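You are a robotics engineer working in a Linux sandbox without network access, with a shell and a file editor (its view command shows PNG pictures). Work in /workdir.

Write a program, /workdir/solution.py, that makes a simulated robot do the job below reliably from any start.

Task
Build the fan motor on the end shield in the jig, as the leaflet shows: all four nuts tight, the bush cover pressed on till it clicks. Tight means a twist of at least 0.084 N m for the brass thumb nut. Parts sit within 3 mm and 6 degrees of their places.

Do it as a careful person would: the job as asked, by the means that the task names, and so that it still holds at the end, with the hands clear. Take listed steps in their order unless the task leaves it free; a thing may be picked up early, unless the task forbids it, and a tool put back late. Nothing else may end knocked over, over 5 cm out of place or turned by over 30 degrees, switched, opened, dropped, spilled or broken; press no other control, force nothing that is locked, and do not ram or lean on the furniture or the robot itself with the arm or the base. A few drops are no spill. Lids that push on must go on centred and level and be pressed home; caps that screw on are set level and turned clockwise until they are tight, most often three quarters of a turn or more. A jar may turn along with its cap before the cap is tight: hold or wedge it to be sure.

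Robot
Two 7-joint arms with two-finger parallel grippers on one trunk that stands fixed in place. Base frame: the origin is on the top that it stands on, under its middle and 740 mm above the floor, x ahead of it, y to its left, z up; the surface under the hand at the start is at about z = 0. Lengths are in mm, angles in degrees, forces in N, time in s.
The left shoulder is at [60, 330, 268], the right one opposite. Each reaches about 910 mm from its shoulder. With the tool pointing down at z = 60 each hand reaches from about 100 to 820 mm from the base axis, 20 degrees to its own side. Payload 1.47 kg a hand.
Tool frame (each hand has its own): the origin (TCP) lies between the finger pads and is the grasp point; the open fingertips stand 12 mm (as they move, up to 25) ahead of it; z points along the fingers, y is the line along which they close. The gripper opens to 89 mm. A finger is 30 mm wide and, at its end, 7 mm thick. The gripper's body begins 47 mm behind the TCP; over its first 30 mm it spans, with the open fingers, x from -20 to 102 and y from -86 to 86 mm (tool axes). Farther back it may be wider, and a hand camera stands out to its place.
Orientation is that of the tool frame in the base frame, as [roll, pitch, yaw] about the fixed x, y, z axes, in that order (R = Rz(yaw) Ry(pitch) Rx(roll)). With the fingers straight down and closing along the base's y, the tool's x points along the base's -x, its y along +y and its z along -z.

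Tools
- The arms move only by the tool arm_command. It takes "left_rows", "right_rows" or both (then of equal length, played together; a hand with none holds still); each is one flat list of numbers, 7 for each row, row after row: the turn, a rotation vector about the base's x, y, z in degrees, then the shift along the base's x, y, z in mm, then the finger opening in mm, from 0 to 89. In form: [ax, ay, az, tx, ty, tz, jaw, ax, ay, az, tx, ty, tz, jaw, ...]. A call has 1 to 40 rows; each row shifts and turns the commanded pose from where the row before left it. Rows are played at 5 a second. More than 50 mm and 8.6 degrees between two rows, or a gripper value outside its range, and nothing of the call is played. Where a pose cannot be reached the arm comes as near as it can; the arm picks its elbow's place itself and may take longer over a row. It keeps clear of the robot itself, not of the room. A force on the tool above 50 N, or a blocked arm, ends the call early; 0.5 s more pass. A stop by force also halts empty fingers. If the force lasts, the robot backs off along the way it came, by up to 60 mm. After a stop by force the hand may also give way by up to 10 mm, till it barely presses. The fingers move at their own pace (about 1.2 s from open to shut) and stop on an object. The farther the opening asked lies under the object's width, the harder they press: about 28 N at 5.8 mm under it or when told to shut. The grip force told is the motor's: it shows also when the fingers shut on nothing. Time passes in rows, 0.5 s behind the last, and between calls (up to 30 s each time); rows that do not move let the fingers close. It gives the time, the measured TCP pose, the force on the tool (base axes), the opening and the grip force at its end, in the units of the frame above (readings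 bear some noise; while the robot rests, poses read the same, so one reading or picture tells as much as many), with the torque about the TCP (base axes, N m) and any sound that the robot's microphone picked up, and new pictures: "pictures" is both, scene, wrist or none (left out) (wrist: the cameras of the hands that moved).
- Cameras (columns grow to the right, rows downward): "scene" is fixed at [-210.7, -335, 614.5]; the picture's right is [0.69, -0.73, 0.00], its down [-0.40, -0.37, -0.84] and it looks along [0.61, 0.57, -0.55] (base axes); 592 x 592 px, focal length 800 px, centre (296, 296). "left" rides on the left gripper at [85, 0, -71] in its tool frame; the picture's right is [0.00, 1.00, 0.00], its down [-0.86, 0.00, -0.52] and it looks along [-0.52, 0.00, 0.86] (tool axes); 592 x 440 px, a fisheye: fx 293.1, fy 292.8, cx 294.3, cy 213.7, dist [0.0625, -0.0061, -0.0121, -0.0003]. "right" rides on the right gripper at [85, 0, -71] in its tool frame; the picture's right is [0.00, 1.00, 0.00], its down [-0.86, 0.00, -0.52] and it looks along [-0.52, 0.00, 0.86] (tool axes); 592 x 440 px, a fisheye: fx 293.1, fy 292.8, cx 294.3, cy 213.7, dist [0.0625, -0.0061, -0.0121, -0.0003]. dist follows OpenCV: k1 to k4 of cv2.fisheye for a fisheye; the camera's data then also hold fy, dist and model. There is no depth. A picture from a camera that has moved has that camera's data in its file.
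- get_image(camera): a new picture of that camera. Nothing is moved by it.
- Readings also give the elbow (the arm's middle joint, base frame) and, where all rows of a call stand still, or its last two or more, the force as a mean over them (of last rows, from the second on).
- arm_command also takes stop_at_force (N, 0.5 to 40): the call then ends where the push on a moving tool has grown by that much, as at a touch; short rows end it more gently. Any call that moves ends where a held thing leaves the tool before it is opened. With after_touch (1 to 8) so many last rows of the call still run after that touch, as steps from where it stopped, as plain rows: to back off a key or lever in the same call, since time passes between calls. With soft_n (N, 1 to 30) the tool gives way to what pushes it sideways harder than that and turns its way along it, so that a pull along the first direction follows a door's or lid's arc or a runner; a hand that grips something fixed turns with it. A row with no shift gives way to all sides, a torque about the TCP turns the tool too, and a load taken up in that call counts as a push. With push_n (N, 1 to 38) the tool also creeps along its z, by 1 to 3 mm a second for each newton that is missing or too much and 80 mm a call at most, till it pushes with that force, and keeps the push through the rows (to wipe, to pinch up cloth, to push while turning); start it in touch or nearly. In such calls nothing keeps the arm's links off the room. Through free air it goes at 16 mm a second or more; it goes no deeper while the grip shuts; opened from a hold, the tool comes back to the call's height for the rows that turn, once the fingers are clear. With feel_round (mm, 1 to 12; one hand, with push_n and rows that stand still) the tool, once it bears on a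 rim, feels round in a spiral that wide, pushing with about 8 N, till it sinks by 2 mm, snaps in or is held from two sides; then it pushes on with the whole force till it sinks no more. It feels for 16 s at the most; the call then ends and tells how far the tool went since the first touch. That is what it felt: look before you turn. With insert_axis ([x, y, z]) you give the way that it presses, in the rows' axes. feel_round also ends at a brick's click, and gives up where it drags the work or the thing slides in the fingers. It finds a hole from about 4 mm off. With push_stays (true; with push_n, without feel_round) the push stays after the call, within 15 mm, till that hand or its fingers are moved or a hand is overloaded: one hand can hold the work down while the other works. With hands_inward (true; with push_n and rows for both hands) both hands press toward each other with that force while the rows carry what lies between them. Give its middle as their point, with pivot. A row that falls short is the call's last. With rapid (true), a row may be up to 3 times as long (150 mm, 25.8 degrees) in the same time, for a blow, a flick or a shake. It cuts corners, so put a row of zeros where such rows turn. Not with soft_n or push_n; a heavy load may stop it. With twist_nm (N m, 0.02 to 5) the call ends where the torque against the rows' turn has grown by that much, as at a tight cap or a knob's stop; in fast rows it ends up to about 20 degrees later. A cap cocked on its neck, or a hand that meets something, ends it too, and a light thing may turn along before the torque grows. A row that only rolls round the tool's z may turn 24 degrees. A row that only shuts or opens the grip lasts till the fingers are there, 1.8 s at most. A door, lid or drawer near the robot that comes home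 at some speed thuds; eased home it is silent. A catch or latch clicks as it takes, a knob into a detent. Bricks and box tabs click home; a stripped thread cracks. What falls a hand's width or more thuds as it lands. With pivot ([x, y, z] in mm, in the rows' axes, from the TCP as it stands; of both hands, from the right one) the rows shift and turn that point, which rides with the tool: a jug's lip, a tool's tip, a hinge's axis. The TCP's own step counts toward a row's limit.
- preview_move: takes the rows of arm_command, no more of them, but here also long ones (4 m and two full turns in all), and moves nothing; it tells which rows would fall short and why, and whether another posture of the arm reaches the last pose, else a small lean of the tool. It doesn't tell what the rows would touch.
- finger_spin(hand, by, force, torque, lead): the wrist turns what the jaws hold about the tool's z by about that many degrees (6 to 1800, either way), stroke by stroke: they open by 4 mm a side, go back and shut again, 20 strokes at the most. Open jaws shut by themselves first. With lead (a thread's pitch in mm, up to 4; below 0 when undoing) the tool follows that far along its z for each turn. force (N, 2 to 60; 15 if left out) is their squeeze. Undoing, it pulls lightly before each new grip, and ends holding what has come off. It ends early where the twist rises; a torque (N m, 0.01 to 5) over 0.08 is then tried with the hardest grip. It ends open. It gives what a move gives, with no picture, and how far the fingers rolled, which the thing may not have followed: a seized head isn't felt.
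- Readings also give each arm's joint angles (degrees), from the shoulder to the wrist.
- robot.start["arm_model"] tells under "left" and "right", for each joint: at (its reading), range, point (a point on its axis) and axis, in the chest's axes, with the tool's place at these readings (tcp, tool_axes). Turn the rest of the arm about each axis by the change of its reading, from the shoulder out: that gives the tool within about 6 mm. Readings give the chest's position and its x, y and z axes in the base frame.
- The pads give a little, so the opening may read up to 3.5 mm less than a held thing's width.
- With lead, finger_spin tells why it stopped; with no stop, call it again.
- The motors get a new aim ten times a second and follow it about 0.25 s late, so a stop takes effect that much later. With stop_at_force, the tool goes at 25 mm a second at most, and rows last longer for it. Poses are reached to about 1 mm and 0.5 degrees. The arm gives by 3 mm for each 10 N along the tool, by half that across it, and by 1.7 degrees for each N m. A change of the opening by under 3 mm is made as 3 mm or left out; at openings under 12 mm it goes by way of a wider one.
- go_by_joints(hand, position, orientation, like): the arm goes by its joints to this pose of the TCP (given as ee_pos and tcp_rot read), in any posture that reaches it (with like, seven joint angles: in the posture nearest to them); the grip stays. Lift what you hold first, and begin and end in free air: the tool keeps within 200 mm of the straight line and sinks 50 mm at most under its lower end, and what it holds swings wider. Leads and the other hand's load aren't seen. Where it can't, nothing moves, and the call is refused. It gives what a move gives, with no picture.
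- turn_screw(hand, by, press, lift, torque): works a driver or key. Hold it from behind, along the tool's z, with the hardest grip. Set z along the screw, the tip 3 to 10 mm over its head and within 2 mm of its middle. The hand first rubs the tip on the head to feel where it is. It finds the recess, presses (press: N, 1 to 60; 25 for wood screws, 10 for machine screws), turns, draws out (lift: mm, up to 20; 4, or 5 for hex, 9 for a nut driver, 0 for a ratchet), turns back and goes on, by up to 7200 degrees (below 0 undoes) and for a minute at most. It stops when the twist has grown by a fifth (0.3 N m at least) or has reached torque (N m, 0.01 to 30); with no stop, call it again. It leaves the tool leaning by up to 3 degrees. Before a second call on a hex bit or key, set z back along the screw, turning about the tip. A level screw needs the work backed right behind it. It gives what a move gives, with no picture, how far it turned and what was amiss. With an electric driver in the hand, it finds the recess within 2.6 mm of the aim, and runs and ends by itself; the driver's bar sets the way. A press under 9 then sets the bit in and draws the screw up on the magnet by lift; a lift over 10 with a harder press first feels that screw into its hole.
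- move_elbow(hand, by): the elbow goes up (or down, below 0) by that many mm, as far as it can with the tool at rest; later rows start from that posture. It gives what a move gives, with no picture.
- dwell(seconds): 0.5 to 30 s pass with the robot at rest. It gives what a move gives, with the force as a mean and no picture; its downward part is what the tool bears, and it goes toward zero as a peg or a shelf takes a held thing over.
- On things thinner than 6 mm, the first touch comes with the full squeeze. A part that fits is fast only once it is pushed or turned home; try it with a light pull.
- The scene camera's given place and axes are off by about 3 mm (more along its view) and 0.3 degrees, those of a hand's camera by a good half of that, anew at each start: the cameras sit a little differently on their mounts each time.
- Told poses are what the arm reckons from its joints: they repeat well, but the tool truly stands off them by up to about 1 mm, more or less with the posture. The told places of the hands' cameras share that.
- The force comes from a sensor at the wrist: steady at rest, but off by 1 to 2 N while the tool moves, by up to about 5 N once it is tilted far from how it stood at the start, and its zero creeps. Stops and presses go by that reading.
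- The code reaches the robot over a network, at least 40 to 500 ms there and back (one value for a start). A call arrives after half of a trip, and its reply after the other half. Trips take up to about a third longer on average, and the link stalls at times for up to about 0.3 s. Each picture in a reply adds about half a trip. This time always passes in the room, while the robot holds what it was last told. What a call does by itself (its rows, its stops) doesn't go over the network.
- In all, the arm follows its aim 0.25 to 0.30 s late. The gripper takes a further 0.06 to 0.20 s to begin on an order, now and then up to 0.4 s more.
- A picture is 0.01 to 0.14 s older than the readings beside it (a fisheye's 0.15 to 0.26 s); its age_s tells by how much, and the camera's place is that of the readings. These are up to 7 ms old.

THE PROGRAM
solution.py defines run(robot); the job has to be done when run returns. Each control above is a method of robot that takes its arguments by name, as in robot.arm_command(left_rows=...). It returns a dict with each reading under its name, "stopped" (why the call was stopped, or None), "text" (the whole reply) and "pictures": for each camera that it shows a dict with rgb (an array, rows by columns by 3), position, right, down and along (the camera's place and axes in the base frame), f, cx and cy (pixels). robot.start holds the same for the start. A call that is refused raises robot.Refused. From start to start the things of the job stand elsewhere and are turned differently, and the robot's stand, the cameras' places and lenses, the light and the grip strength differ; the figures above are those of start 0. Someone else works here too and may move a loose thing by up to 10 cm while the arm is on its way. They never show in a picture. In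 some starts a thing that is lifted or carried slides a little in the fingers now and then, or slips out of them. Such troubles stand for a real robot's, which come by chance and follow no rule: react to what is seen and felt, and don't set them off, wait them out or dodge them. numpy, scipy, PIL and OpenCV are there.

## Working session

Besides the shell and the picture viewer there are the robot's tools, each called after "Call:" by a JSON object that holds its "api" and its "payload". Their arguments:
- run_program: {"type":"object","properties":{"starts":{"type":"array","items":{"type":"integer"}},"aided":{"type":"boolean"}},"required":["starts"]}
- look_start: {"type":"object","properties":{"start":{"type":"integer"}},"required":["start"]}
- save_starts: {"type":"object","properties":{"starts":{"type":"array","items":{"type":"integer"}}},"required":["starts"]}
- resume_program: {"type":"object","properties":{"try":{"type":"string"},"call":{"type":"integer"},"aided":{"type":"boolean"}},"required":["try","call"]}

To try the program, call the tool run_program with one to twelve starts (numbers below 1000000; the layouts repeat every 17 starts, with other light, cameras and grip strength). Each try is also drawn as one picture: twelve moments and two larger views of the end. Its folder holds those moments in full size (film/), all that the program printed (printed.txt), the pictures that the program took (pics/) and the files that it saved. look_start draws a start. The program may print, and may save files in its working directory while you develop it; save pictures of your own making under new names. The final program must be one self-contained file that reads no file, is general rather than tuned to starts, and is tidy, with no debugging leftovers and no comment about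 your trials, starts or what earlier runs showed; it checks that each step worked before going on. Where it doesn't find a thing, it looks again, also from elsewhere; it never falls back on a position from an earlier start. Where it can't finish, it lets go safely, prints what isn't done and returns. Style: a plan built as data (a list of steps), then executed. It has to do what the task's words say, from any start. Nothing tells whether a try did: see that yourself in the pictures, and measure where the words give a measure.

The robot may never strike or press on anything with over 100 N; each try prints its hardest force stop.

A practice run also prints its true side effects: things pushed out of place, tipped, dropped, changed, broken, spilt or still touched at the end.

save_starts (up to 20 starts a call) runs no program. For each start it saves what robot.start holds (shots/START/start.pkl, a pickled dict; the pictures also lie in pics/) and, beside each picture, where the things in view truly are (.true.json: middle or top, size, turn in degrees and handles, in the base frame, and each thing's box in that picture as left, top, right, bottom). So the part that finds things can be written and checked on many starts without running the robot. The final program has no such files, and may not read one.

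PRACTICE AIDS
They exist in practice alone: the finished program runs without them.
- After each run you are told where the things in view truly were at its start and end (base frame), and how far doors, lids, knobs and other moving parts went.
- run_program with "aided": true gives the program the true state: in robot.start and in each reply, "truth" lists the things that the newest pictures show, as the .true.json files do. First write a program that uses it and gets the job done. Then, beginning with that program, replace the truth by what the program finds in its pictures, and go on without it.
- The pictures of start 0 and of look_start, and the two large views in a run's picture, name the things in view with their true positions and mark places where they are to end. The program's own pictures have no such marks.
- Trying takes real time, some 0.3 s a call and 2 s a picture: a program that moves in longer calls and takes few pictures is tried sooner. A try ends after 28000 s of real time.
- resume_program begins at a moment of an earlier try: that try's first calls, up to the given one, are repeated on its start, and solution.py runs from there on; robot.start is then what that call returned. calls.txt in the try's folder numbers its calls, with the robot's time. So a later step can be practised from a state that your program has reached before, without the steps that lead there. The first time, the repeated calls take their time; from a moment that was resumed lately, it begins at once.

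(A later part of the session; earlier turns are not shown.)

Call:
{"api": "run_program", "payload": {"starts": [351,2,9,0,1,3,5,7], "aided": true}}

```text
start 351: the program crashed; ended at 240 s after 146 calls; force stops 0; side effects: none; picture: runs/028_start351/film.png
truly, at the start (base frame, mm): bronze bush middle [422.0, 437.0, 7.0], turned -122.0 degrees; felt oil ring middle [607.0, 296.0, 23.0], turned -135.0 degrees; bronze bush middle [467.0, 262.0, 7.0], turned 128.0 degrees; felt oil ring middle [569.0, 257.0, 23.0], turned -135.0 degrees; wound stator middle [364.0, 394.0, 21.0], turned -122.0 degrees; cage rotor middle [307.0, 329.0, 50.0], turned 155.0 degrees; blue spacer middle [277.0, 94.0, 6.0], turned -139.0 degrees; red fibre washer middle [530.0, 218.0, 22.0], turned -135.0 degrees; front end shield middle [245.0, -11.0, 13.0], turned -89.0 degrees; white shaft collar middle [200.0, -79.0, 8.0], turned -126.0 degrees; box capacitor middle [108.0, 46.0, 16.0], turned 52.0 degrees; brass thumb nut middle [376.0, 60.0, 7.0], turned -73.0 degrees; brass thumb nut middle [283.0, 53.0, 7.0], turned -169.0 degrees; brass thumb nut middle [436.0, 206.0, 7.0], turned 58.0 degrees; brass thumb nut middle [114.0, -95.0, 7.0], turned 122.0 degrees; black bush cover middle [185.0, 204.0, 8.0], turned 23.0 degrees
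truly, at the end (base frame, mm): bronze bush middle [422.0, 437.0, 7.0], turned -122.0 degrees; felt oil ring middle [607.0, 296.0, 23.0], turned -135.0 degrees; bronze bush middle [328.0, 186.0, 31.0], turned 97.0 degrees; felt oil ring middle [329.0, 186.0, 32.0], turned -165.0 degrees; wound stator middle [364.0, 394.0, 21.0], turned -122.0 degrees; cage rotor middle [307.0, 329.0, 50.0], turned 155.0 degrees; blue spacer middle [277.0, 94.0, 6.0], turned -139.0 degrees; red fibre washer middle [530.0, 218.0, 22.0], turned -135.0 degrees; front end shield middle [245.0, -11.0, 13.0], turned -89.0 degrees; white shaft collar middle [200.0, -79.0, 8.0], turned -126.0 degrees; box capacitor middle [361.0, 155.0, 40.0], turned 45.0 degrees; brass thumb nut middle [376.0, 60.0, 7.0], turned -73.0 degrees; brass thumb nut middle [283.0, 53.0, 7.0], turned -169.0 degrees; brass thumb nut middle [436.0, 206.0, 7.0], turned 58.0 degrees; brass thumb nut middle [114.0, -95.0, 7.0], turned 122.0 degrees; black bush cover middle [185.0, 204.0, 8.0], turned 23.0 degrees
Traceback (most recent call last):
  File "solution.py", line 1777, in run
    raise SystemError('end of probe')
SystemError: end of probe

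start 2: the program crashed; ended at 232 s after 121 calls; force stops 0; side effects: none; picture: runs/028_start2/film.png
truly, at the start (base frame, mm): bronze bush middle [322.0, 382.0, 7.0], turned -69.0 degrees; felt oil ring middle [420.0, 339.0, 23.0], turned -90.0 degrees; bronze bush middle [491.0, 391.0, 7.0], turned 141.0 degrees; felt oil ring middle [420.0, 284.0, 23.0], turned -90.0 degrees; wound stator middle [436.0, 69.0, 21.0], turned -165.0 degrees; cage rotor middle [339.0, 226.0, 15.0], turned -179.0 degrees; blue spacer middle [517.0, 350.0, 6.0], turned -153.0 degrees; red fibre washer middle [420.0, 229.0, 22.0], turned -90.0 degrees; front end shield middle [107.0, 8.0, 13.0], turned 52.0 degrees; white shaft collar middle [238.0, -68.0, 8.0], turned 18.0 degrees; box capacitor middle [124.0, -205.0, 16.0], turned 14.0 degrees; brass thumb nut middle [342.0, -97.0, 7.0], turned -132.0 degrees; brass thumb nut middle [279.0, -152.0, 7.0], turned -180.0 degrees; brass thumb nut middle [474.0, -109.0, 7.0], turned 55.0 degrees; brass thumb nut middle [400.0, -132.0, 7.0], turned 98.0 degrees; black bush cover middle [290.0, -235.0, 8.0], turned 8.0 degrees
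truly, at the end (base frame, mm): bronze bush middle [322.0, 382.0, 7.0], turned -69.0 degrees; felt oil ring middle [420.0, 339.0, 23.0], turned -90.0 degrees; bronze bush middle [491.0, 391.0, 7.0], turned 141.0 degrees; felt oil ring middle [420.0, 284.0, 23.0], turned -90.0 degrees; wound stator middle [436.0, 69.0, 21.0], turned -165.0 degrees; cage rotor middle [441.0, 484.0, 15.0], turned -68.0 degrees; blue spacer middle [517.0, 350.0, 6.0], turned -153.0 degrees; red fibre washer middle [420.0, 229.0, 22.0], turned -90.0 degrees; front end shield middle [107.0, 8.0, 13.0], turned 52.0 degrees; white shaft collar middle [238.0, -68.0, 8.0], turned 18.0 degrees; box capacitor middle [124.0, -205.0, 16.0], turned 14.0 degrees; brass thumb nut middle [342.0, -97.0, 7.0], turned -132.0 degrees; brass thumb nut middle [279.0, -152.0, 7.0], turned -180.0 degrees; brass thumb nut middle [474.0, -109.0, 7.0], turned 55.0 degrees; brass thumb nut middle [400.0, -132.0, 7.0], turned 98.0 degrees; black bush cover middle [290.0, -235.0, 8.0], turned 8.0 degrees
Traceback (most recent call last):
  File "solution.py", line 1777, in run
    raise SystemError('end of probe')
SystemError: end of probe

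start 9: the program crashed; ended at 95 s after 61 calls; force stops 0; side effects: none; picture: runs/028_start9/film.png
truly, at the start (base frame, mm): bronze bush middle [202.0, 56.0, 7.0], turned 166.0 degrees; felt oil ring middle [420.0, 339.0, 23.0], turned -90.0 degrees; bronze bush middle [355.0, 173.0, 7.0], turned -159.0 degrees; felt oil ring middle [421.0, 284.0, 23.0], turned -71.0 degrees; wound stator middle [134.0, 167.0, 21.0], turned 43.0 degrees; cage rotor middle [404.0, 268.0, 15.0], turned 53.0 degrees; blue spacer middle [459.0, 311.0, 6.0], turned 149.0 degrees; red fibre washer middle [420.0, 229.0, 22.0], turned -90.0 degrees; front end shield middle [213.0, -58.0, 13.0], turned -96.0 degrees; white shaft collar middle [455.0, -303.0, 8.0], turned 147.0 degrees; box capacitor middle [439.0, 61.0, 16.0], turned 21.0 degrees; brass thumb nut middle [345.0, -131.0, 7.0], turned -3.0 degrees; brass thumb nut middle [457.0, -45.0, 7.0], turned 23.0 degrees; brass thumb nut middle [411.0, 107.0, 7.0], turned 11.0 degrees; brass thumb nut middle [398.0, -151.0, 7.0], turned -12.0 degrees; black bush cover middle [386.0, -246.0, 8.0], turned -145.0 degrees
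truly, at the end (base frame, mm): bronze bush middle [202.0, 56.0, 7.0], turned 166.0 degrees; felt oil ring middle [420.0, 339.0, 23.0], turned -90.0 degrees; bronze bush middle [355.0, 173.0, 7.0], turned -159.0 degrees; felt oil ring middle [421.0, 284.0, 23.0], turned -71.0 degrees; wound stator middle [134.0, 167.0, 21.0], turned 43.0 degrees; cage rotor middle [404.0, 268.0, 15.0], turned 53.0 degrees; blue spacer middle [459.0, 311.0, 6.0], turned 149.0 degrees; red fibre washer middle [420.0, 229.0, 22.0], turned -90.0 degrees; front end shield middle [213.0, -58.0, 13.0], turned -96.0 degrees; white shaft collar middle [455.0, -303.0, 8.0], turned 147.0 degrees; box capacitor middle [439.0, 61.0, 16.0], turned 21.0 degrees; brass thumb nut middle [345.0, -131.0, 7.0], turned -3.0 degrees; brass thumb nut middle [457.0, -45.0, 7.0], turned 23.0 degrees; brass thumb nut middle [411.0, 107.0, 7.0], turned 11.0 degrees; brass thumb nut middle [398.0, -151.0, 7.0], turned -12.0 degrees; black bush cover middle [386.0, -246.0, 8.0], turned -145.0 degrees
Stopped the rotor is out of reach
Traceback (most recent call last):
  File "solution.py", line 1777, in run
    raise SystemError('end of probe')
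SystemError: end of probe

start 0: the program crashed; ended at 284 s after 155 calls; force stops 0; side effects: fm rear was pushed out of place; picture: runs/028_start0/film.png
truly, at the start (base frame, mm): bronze bush middle [481.0, 313.0, 7.0], turned 42.0 degrees; felt oil ring middle [420.0, 539.0, 23.0], turned -90.0 degrees; bronze bush middle [218.0, 439.0, 7.0], turned -13.0 degrees; felt oil ring middle [420.0, 484.0, 23.0], turned -90.0 degrees; wound stator middle [295.0, 611.0, 21.0], turned -144.0 degrees; cage rotor middle [201.0, 354.0, 50.0], turned -20.0 degrees; blue spacer middle [472.0, 206.0, 6.0], turned 69.0 degrees; red fibre washer middle [420.0, 429.0, 22.0], turned -90.0 degrees; front end shield middle [356.0, 47.0, 13.0], turned 53.0 degrees; white shaft collar middle [365.0, 139.0, 8.0], turned 116.0 degrees; box capacitor middle [362.0, 429.0, 16.0], turned -116.0 degrees; brass thumb nut middle [435.0, -57.0, 7.0], turned 103.0 degrees; brass thumb nut middle [231.0, -35.0, 7.0], turned 96.0 degrees; brass thumb nut middle [286.0, 140.0, 7.0], turned 2.0 degrees; brass thumb nut middle [83.0, 137.0, 7.0], turned -33.0 degrees; black bush cover middle [174.0, 169.0, 8.0], turned -139.0 degrees
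truly, at the end (base frame, mm): bronze bush middle [416.0, 268.0, 14.0], turned -14.0 degrees; felt oil ring middle [420.0, 539.0, 23.0], turned -90.0 degrees; bronze bush middle [218.0, 439.0, 7.0], turned -13.0 degrees; felt oil ring middle [420.0, 484.0, 23.0], turned -90.0 degrees; wound stator middle [295.0, 611.0, 21.0], turned -144.0 degrees; cage rotor middle [201.0, 354.0, 50.0], turned -20.0 degrees; blue spacer middle [472.0, 206.0, 6.0], turned 69.0 degrees; red fibre washer middle [420.0, 429.0, 22.0], turned -90.0 degrees; front end shield middle [356.0, 47.0, 13.0], turned 53.0 degrees; white shaft collar middle [365.0, 139.0, 8.0], turned 116.0 degrees; box capacitor middle [362.0, 429.0, 16.0], turned -116.0 degrees; brass thumb nut middle [435.0, -57.0, 7.0], turned 103.0 degrees; brass thumb nut middle [231.0, -35.0, 7.0], turned 96.0 degrees; brass thumb nut middle [286.0, 140.0, 7.0], turned 2.0 degrees; brass thumb nut middle [83.0, 137.0, 7.0], turned -33.0 degrees; black bush cover middle [174.0, 169.0, 8.0], turned -139.0 degrees
Trying again: the bush has slipped.
Trying again: the fingers met something at the bush.
Trying again: the fingers met something at the bush.
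Trying again: the fingers met something at the bush.
Trying again: the fingers met something at the bush.
Trying again: the fingers met something at the bush.
Trying again: the fingers met something at the bush.
Trying again: the fingers met something at the bush.
Stopped the fingers met something at the bush
Traceback (most recent call last):
  File "solution.py", line 1777, in run
    raise SystemError('end of probe')
SystemError: end of probe

start 1: the program crashed; ended at 226 s after 147 calls; force stops 0; side effects: none; picture: runs/028_start1/film.png
truly, at the start (base frame, mm): bronze bush middle [259.0, -176.0, 7.0], turned 9.0 degrees; felt oil ring middle [370.0, 289.0, 23.0], turned -90.0 degrees; bronze bush middle [225.0, -99.0, 7.0], turned 45.0 degrees; felt oil ring middle [370.0, 234.0, 23.0], turned -90.0 degrees; wound stator middle [278.0, 166.0, 21.0], turned -69.0 degrees; cage rotor middle [109.0, 252.0, 50.0], turned -158.0 degrees; blue spacer middle [431.0, 240.0, 6.0], turned -87.0 degrees; red fibre washer middle [370.0, 179.0, 22.0], turned -90.0 degrees; front end shield middle [131.0, 88.0, 13.0], turned 136.0 degrees; white shaft collar middle [398.0, -253.0, 8.0], turned -118.0 degrees; box capacitor middle [385.0, 29.0, 16.0], turned -172.0 degrees; brass thumb nut middle [233.0, -334.0, 7.0], turned 111.0 degrees; brass thumb nut middle [408.0, 91.0, 7.0], turned -76.0 degrees; brass thumb nut middle [315.0, -213.0, 7.0], turned -156.0 degrees; brass thumb nut middle [355.0, 90.0, 7.0], turned -79.0 degrees; black bush cover middle [191.0, -152.0, 8.0], turned -108.0 degrees
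truly, at the end (base frame, mm): bronze bush middle [256.0, -8.0, 31.0], turned 15.0 degrees; felt oil ring middle [370.0, 289.0, 23.0], turned -90.0 degrees; bronze bush middle [265.0, -125.0, 8.0], turned 22.0 degrees; felt oil ring middle [370.0, 234.0, 23.0], turned -90.0 degrees; wound stator middle [278.0, 166.0, 21.0], turned -69.0 degrees; cage rotor middle [109.0, 252.0, 50.0], turned -158.0 degrees; blue spacer middle [431.0, 240.0, 6.0], turned -87.0 degrees; red fibre washer middle [370.0, 179.0, 22.0], turned -90.0 degrees; front end shield middle [131.0, 88.0, 13.0], turned 136.0 degrees; white shaft collar middle [398.0, -253.0, 8.0], turned -118.0 degrees; box capacitor middle [385.0, 29.0, 16.0], turned -172.0 degrees; brass thumb nut middle [233.0, -334.0, 7.0], turned 111.0 degrees; brass thumb nut middle [408.0, 91.0, 7.0], turned -76.0 degrees; brass thumb nut middle [315.0, -213.0, 7.0], turned -156.0 degrees; brass thumb nut middle [355.0, 90.0, 7.0], turned -79.0 degrees; black bush cover middle [191.0, -152.0, 8.0], turned -108.0 degrees
Trying again: the bush has slipped.
Stopped probe: lost
Traceback (most recent call last):
  File "solution.py", line 1777, in run
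    raise SystemError('end of probe')
SystemError: end of probe

start 3: the program crashed; ended at 439 s after 313 calls; force stops 0; side effects: none; picture: runs/028_start3/film.png
truly, at the start (base frame, mm): bronze bush middle [418.0, 159.0, 7.0], turned -42.0 degrees; felt oil ring middle [370.0, 489.0, 23.0], turned -97.0 degrees; bronze bush middle [175.0, 231.0, 7.0], turned -97.0 degrees; felt oil ring middle [370.0, 434.0, 23.0], turned -90.0 degrees; wound stator middle [462.0, 530.0, 21.0], turned 55.0 degrees; cage rotor middle [310.0, 473.0, 50.0], turned 69.0 degrees; blue spacer middle [416.0, 230.0, 6.0], turned -9.0 degrees; red fibre washer middle [370.0, 379.0, 22.0], turned -90.0 degrees; front end shield middle [238.0, 379.0, 13.0], turned -115.0 degrees; white shaft collar middle [259.0, 80.0, 8.0], turned 109.0 degrees; box capacitor middle [253.0, 33.0, 16.0], turned 31.0 degrees; brass thumb nut middle [393.0, 318.0, 7.0], turned -94.0 degrees; brass thumb nut middle [303.0, 86.0, 7.0], turned -172.0 degrees; brass thumb nut middle [102.0, 183.0, 7.0], turned -143.0 degrees; brass thumb nut middle [387.0, 67.0, 7.0], turned -97.0 degrees; black bush cover middle [396.0, -84.0, 8.0], turned 48.0 degrees
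truly, at the end (base frame, mm): bronze bush middle [418.0, 159.0, 7.0], turned -42.0 degrees; felt oil ring middle [370.0, 489.0, 23.0], turned -97.0 degrees; bronze bush middle [251.0, 214.0, 31.0], turned 28.0 degrees; felt oil ring middle [250.0, 215.0, 32.0], turned -136.0 degrees; wound stator middle [462.0, 530.0, 21.0], turned 55.0 degrees; cage rotor middle [310.0, 473.0, 50.0], turned 69.0 degrees; blue spacer middle [416.0, 230.0, 6.0], turned -9.0 degrees; red fibre washer middle [370.0, 379.0, 22.0], turned -90.0 degrees; front end shield middle [238.0, 379.0, 13.0], turned -115.0 degrees; white shaft collar middle [259.0, 80.0, 8.0], turned 109.0 degrees; box capacitor middle [253.0, 33.0, 16.0], turned 31.0 degrees; brass thumb nut middle [393.0, 318.0, 7.0], turned -94.0 degrees; brass thumb nut middle [303.0, 86.0, 7.0], turned -172.0 degrees; brass thumb nut middle [102.0, 183.0, 7.0], turned -143.0 degrees; brass thumb nut middle [387.0, 67.0, 7.0], turned -97.0 degrees; black bush cover middle [396.0, -84.0, 8.0], turned 48.0 degrees
Trying again: the bush has slipped.
Trying again: the bush has slipped.
Trying again: the felt ring has slipped.
Trying again: the felt ring has slipped.
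Traceback (most recent call last):
  File "solution.py", line 1777, in run
    raise SystemError('end of probe')
SystemError: end of probe

start 5: the program crashed; ended at 269 s after 176 calls; force stops 0; side effects: none; picture: runs/028_start5/film.png
truly, at the start (base frame, mm): bronze bush middle [197.0, 215.0, 7.0], turned 33.0 degrees; felt oil ring middle [607.0, 297.0, 23.0], turned -135.0 degrees; bronze bush middle [627.0, 440.0, 7.0], turned -36.0 degrees; felt oil ring middle [568.0, 258.0, 23.0], turned -135.0 degrees; wound stator middle [255.0, 329.0, 21.0], turned 17.0 degrees; cage rotor middle [480.0, 141.0, 50.0], turned -92.0 degrees; blue spacer middle [552.0, 489.0, 6.0], turned 67.0 degrees; red fibre washer middle [530.0, 219.0, 22.0], turned -135.0 degrees; front end shield middle [172.0, 68.0, 13.0], turned 59.0 degrees; white shaft collar middle [366.0, 79.0, 8.0], turned 50.0 degrees; box capacitor middle [300.0, -7.0, 16.0], turned -82.0 degrees; brass thumb nut middle [386.0, 269.0, 7.0], turned 110.0 degrees; brass thumb nut middle [120.0, 31.0, 7.0], turned -150.0 degrees; brass thumb nut middle [143.0, -90.0, 7.0], turned 62.0 degrees; brass thumb nut middle [271.0, -64.0, 7.0], turned -167.0 degrees; black bush cover middle [379.0, 20.0, 8.0], turned -9.0 degrees
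truly, at the end (base frame, mm): bronze bush middle [329.0, 187.0, 31.0], turned 32.0 degrees; felt oil ring middle [607.0, 297.0, 23.0], turned -135.0 degrees; bronze bush middle [627.0, 440.0, 7.0], turned -36.0 degrees; felt oil ring middle [328.0, 187.0, 32.0], turned 150.0 degrees; wound stator middle [255.0, 329.0, 21.0], turned 17.0 degrees; cage rotor middle [480.0, 141.0, 50.0], turned -92.0 degrees; blue spacer middle [552.0, 489.0, 6.0], turned 67.0 degrees; red fibre washer middle [530.0, 219.0, 22.0], turned -135.0 degrees; front end shield middle [172.0, 68.0, 13.0], turned 59.0 degrees; white shaft collar middle [366.0, 79.0, 8.0], turned 50.0 degrees; box capacitor middle [361.0, 155.0, 40.0], turned 45.0 degrees; brass thumb nut middle [386.0, 269.0, 7.0], turned 110.0 degrees; brass thumb nut middle [120.0, 31.0, 7.0], turned -150.0 degrees; brass thumb nut middle [143.0, -90.0, 7.0], turned 62.0 degrees; brass thumb nut middle [271.0, -64.0, 7.0], turned -167.0 degrees; black bush cover middle [379.0, 20.0, 8.0], turned -9.0 degrees
Traceback (most recent call last):
  File "solution.py", line 1777, in run
    raise SystemError('end of probe')
SystemError: end of probe

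start 7: the program crashed; ended at 222 s after 139 calls; force stops 0; side effects: fm rear was pushed out of place; picture: runs/028_start7/film.png
truly, at the start (base frame, mm): bronze bush middle [246.0, 417.0, 7.0], turned 166.0 degrees; felt oil ring middle [420.0, 439.0, 23.0], turned -90.0 degrees; bronze bush middle [268.0, 9.0, 7.0], turned 23.0 degrees; felt oil ring middle [420.0, 384.0, 23.0], turned -90.0 degrees; wound stator middle [427.0, 62.0, 21.0], turned -81.0 degrees; cage rotor middle [289.0, 375.0, 50.0], turned 83.0 degrees; blue spacer middle [438.0, 536.0, 6.0], turned 16.0 degrees; red fibre washer middle [420.0, 329.0, 22.0], turned -90.0 degrees; front end shield middle [203.0, 264.0, 13.0], turned -100.0 degrees; white shaft collar middle [317.0, -34.0, 8.0], turned 126.0 degrees; box capacitor middle [370.0, -11.0, 16.0], turned -77.0 degrees; brass thumb nut middle [400.0, 203.0, 7.0], turned 30.0 degrees; brass thumb nut middle [199.0, -216.0, 7.0], turned 101.0 degrees; brass thumb nut middle [537.0, -90.0, 7.0], turned -115.0 degrees; brass thumb nut middle [217.0, 37.0, 7.0], turned -149.0 degrees; black bush cover middle [155.0, 189.0, 8.0], turned 25.0 degrees
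truly, at the end (base frame, mm): bronze bush middle [303.0, 178.0, 28.0], turned 172.0 degrees; bronze bush middle [289.0, 65.0, 25.0], turned 14.0 degrees; felt oil ring middle [420.0, 384.0, 23.0], turned -90.0 degrees; wound stator middle [427.0, 62.0, 21.0], turned -81.0 degrees; cage rotor middle [289.0, 375.0, 50.0], turned 83.0 degrees; red fibre washer middle [420.0, 329.0, 22.0], turned -90.0 degrees; front end shield middle [203.0, 264.0, 13.0], turned -100.0 degrees; white shaft collar middle [317.0, -34.0, 8.0], turned 126.0 degrees; box capacitor middle [370.0, -11.0, 16.0], turned -77.0 degrees; brass thumb nut middle [400.0, 203.0, 7.0], turned 30.0 degrees; brass thumb nut middle [199.0, -216.0, 7.0], turned 101.0 degrees; brass thumb nut middle [537.0, -90.0, 7.0], turned -115.0 degrees; brass thumb nut middle [217.0, 37.0, 7.0], turned -149.0 degrees; black bush cover middle [155.0, 189.0, 8.0], turned 25.0 degrees; rear end shield middle [297.0, 48.0, 48.0], turned -148.0 degrees; fan motor leaflet middle [612.0, 216.0, 133.0], turned -94.0 degrees
Trying again: the bush has slipped.
Stopped probe: lost
Traceback (most recent call last):
  File "solution.py", line 1777, in run
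    raise SystemError('end of probe')
SystemError: end of probe
```

```bash
cd /workdir; for s in 0 7 1 3; do echo == $s; grep -n "DROP\|RETAKE\|LIES\|DONE\|TROUBLE" runs/028_start$s/log.txt | cut -c1-130 | head -14; done; for s in 0 7; do awk '/DROP/{p++} p==1' runs/028_start$s/log.txt | head -26 | cut -c1-140; done; grep "INSPECT\|TAKE\|TOUCH\|slip" runs/028_start2/log.txt | cut -c1-190
```

```text
== 0
70: DROP 1 bush D [ 0.1  0.2 50.4]
80: RETAKE True 16.0
82: LIES bush [ 0.3 -0.  34. ] tilt 4 z [26.0, 41.0]
83: TROUBLE fit the bush has slipped
99: TROUBLE fit the fingers met something at the bush
107: TROUBLE fit the fingers met something at the bush
114: TROUBLE fit the fingers met something at the bush
124: TROUBLE fit the fingers met something at the bush
131: TROUBLE fit the fingers met something at the bush
138: TROUBLE fit the fingers met something at the bush
145: TROUBLE fit the fingers met something at the bush
152: TROUBLE fit the fingers met something at the bush
== 7
69: DROP 1 bush F [ 0.1  0.2 80.5]
79: RETAKE True 16.1
81: LIES bush [ 0.5 -0.  31. ] tilt 7 z [24.0, 39.0]
82: TROUBLE fit the bush has slipped
115: DROP 1 bush C [  0.1   0.3 120.7]
126: RETAKE False 32.9
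128: LIES bush [ 3.5 14.  28. ] tilt 90 z [19.0, 37.0]
129: LIES bush [-10.6 -98.9  25. ] tilt 12 z [16.0, 33.0]
130: TROUBLE fit probe: lost
== 1
73: DROP 1 bush B [ -0.1   3.4 121.5]
83: RETAKE True 15.7
85: LIES bush [  0.1 -19.5  32. ] tilt 90 z [23.0, 41.0]
86: TROUBLE fit the bush has slipped
120: DROP 1 bush C [ -0.4  -0.  120.9]
131: RETAKE False 32.8
133: LIES bush [  7.3 -22.3  31. ] tilt 180 z [24.0, 37.0]
134: TROUBLE fit probe: lost
== 3
114: DROP 1 bush C [ -0.2   0.3 120.7]
124: RETAKE True 15.9
126: LIES bush [-0.8  0.2 32. ] tilt 42 z [20.0, 45.0]
127: TROUBLE fit the bush has slipped
155: DROP 1 bush B [ -4.1  -0.1 121.4]
165: RETAKE True 16.7
167: LIES bush [ 0.9  0.5 33. ] tilt 42 z [22.0, 43.0]
168: TROUBLE fit the bush has slipped
206: DONE bush [ 1.3  0.3 31. ] tilt 2 z [24.0, 38.0]
224: DROP 2 felt ring B [ -3.    0.  117.9]
234: RETAKE True 24.8
236: LIES felt ring [-4.2 -2.2 41. ] tilt 55 z [26.0, 56.0]
237: TROUBLE fit the felt ring has slipped
264: DROP 2 felt ring D [ 0.3 -0.  56.2]
 DROP 1 bush D [ 0.1  0.2 50.4]
  . 86 173s l 1r j19 [300.1 264.2  76. ] F [ 0.   0.1 -0.3] w 18.9 0.1 e-0/1
  . 87 174s l 2r j19 [300.1 264.2  76. ] F [ 0.1  0.1 -0.3] w 18.9 0.0 e-0/1
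  . 88 176s l 1r j0 [300.1 264.2  75.9] F [ 0.1  0.1 -0.2] w 0.0 23.3 e-0/1
  . 89 178s l 1r j21 [300.1 264.2  75.9] F [ 0.1  0.1 -0.4] w 20.8 0.0 e-0/1
  . 90 180s l 9r j21 [299.7 264.2 139.9] F [ 0.3  0.  -0.2] w 20.8 0.0 e-0/-0
  . 91 182s l 1r j33 [299.8 264.2 140. ] F [ 0.3  0.1 -0.3] w 32.8 0.1 e-0/-0
  . 93 189s l 28r j33 stop_at=4 [299.9 263.8  55.5] F [ 0.4  0.2 -0.1] w 32.8 0.0 e0/-0
  . 94 191s l 1r j9 [299.9 263.7  55.6] F [0.4 0.1 0.1] w 16.0 28.5 e0/-0
  . 95 193s l 3r j9 [299.9 263.7  55.6] F [0.3 0.1 0. ] w 16.0 28.0 e0/-0
 RETAKE True 16.0
  . 96 194s l 2r j9 picture=wrist [299.9 263.7  55.6] F [0.3 0.1 0. ] w 16.0 27.9 e0/-0
 LIES bush [ 0.3 -0.  34. ] tilt 4 z [26.0, 41.0]
 TROUBLE fit the bush has slipped
  . 97 198s l 12r j9 [299.8 263.6 147. ] F [ 0.1  0.3 -1.8] w 16.0 28.0 e0/-1
  . 100 200s l go_by_joints [415.2 267.9 111. ] F [-0.4  0.1 -1.6] w 16.0 27.8 e0/0
  . 101 202s l 2r j9 [414.4 266.9  61.2] F [-0.3  0.4 -1.6] w 16.0 27.7 e0/0
  . 102 204s l 5r j9 stop_at=4 [415.1 267.2  40. ] F [ 0.2 -0.1 -1.3] w 16.0 28.1 e0/0
  . 103 206s l 16r j9 stop_at=2 [414.9 267.2  35.5] F [ 0.   0.2 -0.3] w 16.0 28.0 e0/-0 TOUCH
  . 104 208s l 1r j27 [414.9 267.2  35.5] F [ 0.1  0.2 -0.2] w 26.8 0.0 e0/-0
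  . 105 210s l 6r j27 [414.4 267.2  81.1] F [ 0.2  0.3 -0.4] w 26.8 0.1 e0/0
STEP 0 bush call 105 t 210 real 437
  . 107 212s l 1r j27 [414.5 267.6  67.7] F [ 0.   0.2 -0.3] w 26.8 0.1 e0/0
  . 108 213s l 2r j27 picture=wrist [414.3 267.4  67.9] F [ 0.1  0.1 -0.5] w 26.8 0.0 e0/0
 INSPECT bush@[414.7 267.2   6.4] ax[0.0, -0.0, 1.0] yaw-100 -> bush@[409.8 269.    6.4] ax[0.0, -0.0, 1.0] yaw-100 score 0.53 TRUE [415.0, 
 TAKE l use bush@[409.8 269.    6.4] ax[0.0, -0.0, 1.0] yaw-100 [-10. 355.  31.  -0.   0.] > [-15. 249.  56.  15.   0.]
 DROP 1 bush F [ 0.1  0.2 80.5]
  . 85 145s l 1r j19 [299.5 164.3 105.6] F [-0.3 -0.3  0.2] w 19.6 0.0 e-0/0
  . 86 146s l 2r j19 [299.5 164.3 105.6] F [-0.1 -0.1  0. ] w 19.6 0.0 e-0/0
  . 87 148s l 1r j0 [299.6 164.3 105.6] F [-0.2 -0.2  0. ] w 0.0 22.8 e-0/0
  . 88 149s l 1r j21 [299.6 164.3 105.6] F [-0.2 -0.1 -0.1] w 20.8 0.0 e-0/0
  . 89 151s l 5r j21 [299.4 164.3 139.7] F [ 0.  -0.3 -0.1] w 20.8 0.0 e0/0
  . 90 152s l 1r j33 [299.5 164.3 140. ] F [-0.1 -0.2 -0.2] w 32.9 0.1 e0/0
  . 92 159s l 28r j33 stop_at=4 [299.2 164.   56.3] F [-0.1  0.  -0.2] w 32.9 0.1 e0/-0
  . 93 160s l 1r j9 [299.2 163.7  56.3] F [ 0.2 -0.3  0.1] w 16.1 17.9 e0/-0
  . 94 162s l 3r j9 [299.2 163.7  56.3] F [ 0.  -0.3  0.1] w 16.1 17.6 e0/-0
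 RETAKE True 16.1
  . 95 163s l 2r j9 picture=wrist [299.2 163.7  56.3] F [ 0.  -0.4  0. ] w 16.1 17.6 e0/-0
 LIES bush [ 0.5 -0.  31. ] tilt 7 z [24.0, 39.0]
 TROUBLE fit the bush has slipped
  . 96 166s l 12r j9 [299.3 164.4 146.2] F [-0.2 -0.3 -0.8] w 15.6 17.8 e1/-1
  . 99 168s l go_by_joints [291.   53.6 110.9] F [-0.7  0.  -1.7] w 15.6 17.7 e3/-2
  . 100 169s l 2r j9 [291.3  54.   61.6] F [-0.4 -0.2 -0.9] w 15.6 17.9 e3/-1
  . 101 170s l 5r j9 stop_at=4 [291.6  53.7  52.9] F [ 0.   0.2 -1.1] w 16.1 17.7 e3/-1 TOUCH
  . 102 172s l 1r j27 [291.5  53.9  54.1] F [-0.2 -1.6  1.7] w 26.8 0.1 e3/-1
  . 103 174s l 6r j27 [291.1  54.   98.3] F [-0.5  0.1 -0.6] w 27.1 0.0 e3/-2
STEP 0 bush call 103 t 174 real 390
  . 105 175s l 1r j27 [291.6  53.9  68.2] F [ 0.1 -0.6  0.1] w 27.1 0.1 e4/-1
  . 106 176s l 2r j27 picture=wrist [291.4  54.2  68.4] F [-0.1 -0.5  0.1] w 27.1 0.1 e4/-1
 INSPECT bush@[291.5  53.8   6.4] ax[-0.0, -0.0, 1.0] yaw-140 -> None score 0.28 TRUE [289.0, 65.0, 25.0] yaw 13.0 tilt 12 z [16.0, 33.0]
  . 109 178s l 2r j27 [290.8  55.1 142.8] F [ 0.3 -0.4  0.1] w 27.1 0.1 e4/-5
  . 110 180s l go_by_joints [335.2 269.2 141.5] F [-0.4 -0.4  0.1] w 27.1 0.0 e-0/0
 INSPECT rotor@[337.3 226.9  15.2] ax[-0.03, -1.0, 0.0] yaw-92 -> rotor@[338.8 227.4  15.2] ax[0.0, -1.0, 0.0] yaw-90 score 0.64 TRUE [339.0, 226.0, 15.0] yaw -179.0 tilt 90 z [-6.0, 37.0]
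 TAKE l SHIFT rotor@[338.8 227.4  15.2] ax[0.0, -1.0, 0.0] yaw-90 [-25. 308.  35. -65.   0.] > [ 22. 356.  35.   0.   0.]
  . 80 164s l 16r j0 stop_at=2 [390.9 463.6  34.2] F [1.  0.6 0.6] w 7.7 28.1 e-7/-1 TOUCH
 INSPECT rotor@[366.1 453.7  15.2] ax[0.93, 0.37, 0.0] yaw112 -> rotor@[366.4 453.9  15.2] ax[0.93, 0.37, 0.0] yaw112 score 0.52 TRUE [366.0, 454.0, 15.0] yaw -68.0 tilt 90 z [-6.0, 37.0]
 TAKE l SHIFT rotor@[366.4 453.9  15.2] ax[0.93, 0.37, 0.0] yaw112 [ 22. 358.  35.  -0.  -0.] > [ 22. 396.  35.   0.   0.]
  . 97 193s l 16r j0 stop_at=2 [427.5 478.5  35.2] F [ 0.6  0.4 -1. ] w 7.7 28.0 e-7/-6 TOUCH
 INSPECT rotor@[403.3 468.6  15.2] ax[0.93, 0.37, -0.0] yaw114 -> rotor@[402.7 467.7  15.2] ax[0.93, 0.36, -0.0] yaw112 score 0.62 TRUE [403.0, 468.0, 15.0] yaw -68.0 tilt 90 z [-6.0, 37.0]
 TAKE l SHIFT rotor@[402.7 467.7  15.2] ax[0.93, 0.36, -0.0] yaw112 [ 22. 396.  35.  -1.   0.] > [ 22. 436.  35.   0.   0.]
  . 113 222s l 16r j0 stop_at=2 [464.3 493.3  35. ] F [ 0.6  0.1 -1.6] w 7.7 27.8 e-7/-9 TOUCH
 INSPECT rotor@[440.1 483.6  15.2] ax[0.93, 0.37, 0.0] yaw-68 -> rotor@[440.  483.6  15.2] ax[0.93, 0.37, 0.0] yaw-68 score 0.62 TRUE [441.0, 484.0, 15.0] yaw -68.0 tilt 90 z [-6.0, 37.0]
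```

```bash
cd /workdir; wc -l src/*.py; cat dev/build.sh; cat dev/probe6.py
```

```text
  226 src/a_geometry.py
  130 src/b_models.py
  342 src/c_vision.py
  269 src/d_arm.py
  205 src/e_bench.py
  437 src/f_job.py
 1609 total
#!/bin/bash
# build.sh [final | flags...]
cd /workdir; python3 - "$@" <<'PY'
import sys,glob
s='\n\n\n'.join(open(f).read().strip('\n') for f in sorted(glob.glob('src/*.py')))+'\n'
if sys.argv[1:]!=['final']:
    s+='\nAIDED_CHECK=NUT_TRUTH=False\n'+open('dev/wrap.py').read()
    for a in sys.argv[1:]: s+=(open(a).read() if a.endswith('.py') else a)+'\n'
compile(s,'solution.py','exec'); open('solution.py','w').write(s); print(len(s.split('\n')),'lines')
PY
_S.drops = {}; _S.first = 99
_way_in = Job.way_in
def _drop(job, arm, release, step):
    way = _way_in(job, arm, release, step); k = PLAN.index(step)
    if _S.drops.get(k, 0) >= 2 or k < _S.first: return way
    _S.drops[k] = _S.drops.get(k, 0) + 1; mode = _S.rng.choice(list('ABCCDDF')); entry = way[0]
    over = raised(entry, arm.pose[2, 3] - entry[2, 3]); here = arm.aim
    goal = {'A': here, 'B': frame((over - here)[:3, 3] * _S.rng.uniform(.4, .9)) @ here, 'C': over, 'D': raised(entry, 15), 'F': raised(entry, 45)}[mode]
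    if mode in 'DF': arm.follow([over])
    if stride(goal, arm.pose) > 2: arm.follow([goal], 10)
    log(' DROP', k, step.part.name, mode, apply(inv(job.bench.motor.pose), arm.load.middle))
    jaw, hold = arm.jaw, arm.hold; arm.hold = None; arm.grip(hold.width + 4); arm.rest(2); arm.hold = hold
    arm.grip(jaw); arm.rest(3); log('NOT LOST?'); return way
Job.way_in = _drop
_retake = Job.retake
def _where(job, arm, part, tag):
    _S.tag = 'jig'; arm.look()
    for x in _S.truth:
        p = apply(inv(job.bench.motor.pose), x['centre'])
        if _N.get(x['name']) is part and norm(p[:2]) < 110: log(' ' + tag, part.name, p, 'tilt', x['tilt'], 'z', x['foot_top_z'])
def _rt(job, arm, hold, release, step):
    r = _retake(job, arm, hold, release, step); log(' RETAKE', r, arm.width)
    _where(job, arm, step.part, 'LIES')
    if not r: raise Impasse('probe: lost')
    return r
Job.retake = _rt
_holds = holds
def holds(thing, useful, cramped=False):
    if _S.shaft and thing.part is ROTOR and thing.lying and not _S.planning: return [h for h in _holds(thing, useful, cramped) if h.width < 10]
    return _holds(thing, useful, cramped)
_S.shaft = _S.planning = False
_handy = Bench.is_handy
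def _h(*a):
    _S.planning = True
    try: return _handy(*a)
    finally: _S.planning = False
Bench.is_handy = _h
def _run(robot):
    _S.rng = np.random.default_rng(int(abs(robot.start['pictures']['scene']['rgb'].astype(int).sum())))
    job = Job(robot); job.survey([s.part for s in PLAN]); b = job.bench
    try:
        if any(t.lying for t in b.of_kind(ROTOR)):
            _S.shaft = True
            for _ in range(3):
                thing, move = job.approach(PLAN[4]); job.take(thing, move); job.set_down(move.arm, move.release)
            _S.shaft = False; job.approach(PLAN[4])
        else:
            natural = abs(wrap(bearing(b.motor.pose[:3, 0]), 90)) > 30 and abs(b.motor.pose[1, 3] - 186) < 8
            _S.first = 99 if natural else 1
            for step in PLAN[:3] if natural else PLAN[1:3]:
                job.carry_out(step); _where(job, max(job.arms, key=lambda a: stride(a.pose, a.home)), step.part, 'DONE')
    except (Impasse, *job.troubles) as e: print('Stopped', e); log('STOPPED', e)
_wrapped = run
def run(robot):
    _wrapped(robot)
    raise SystemError('end of probe')
```

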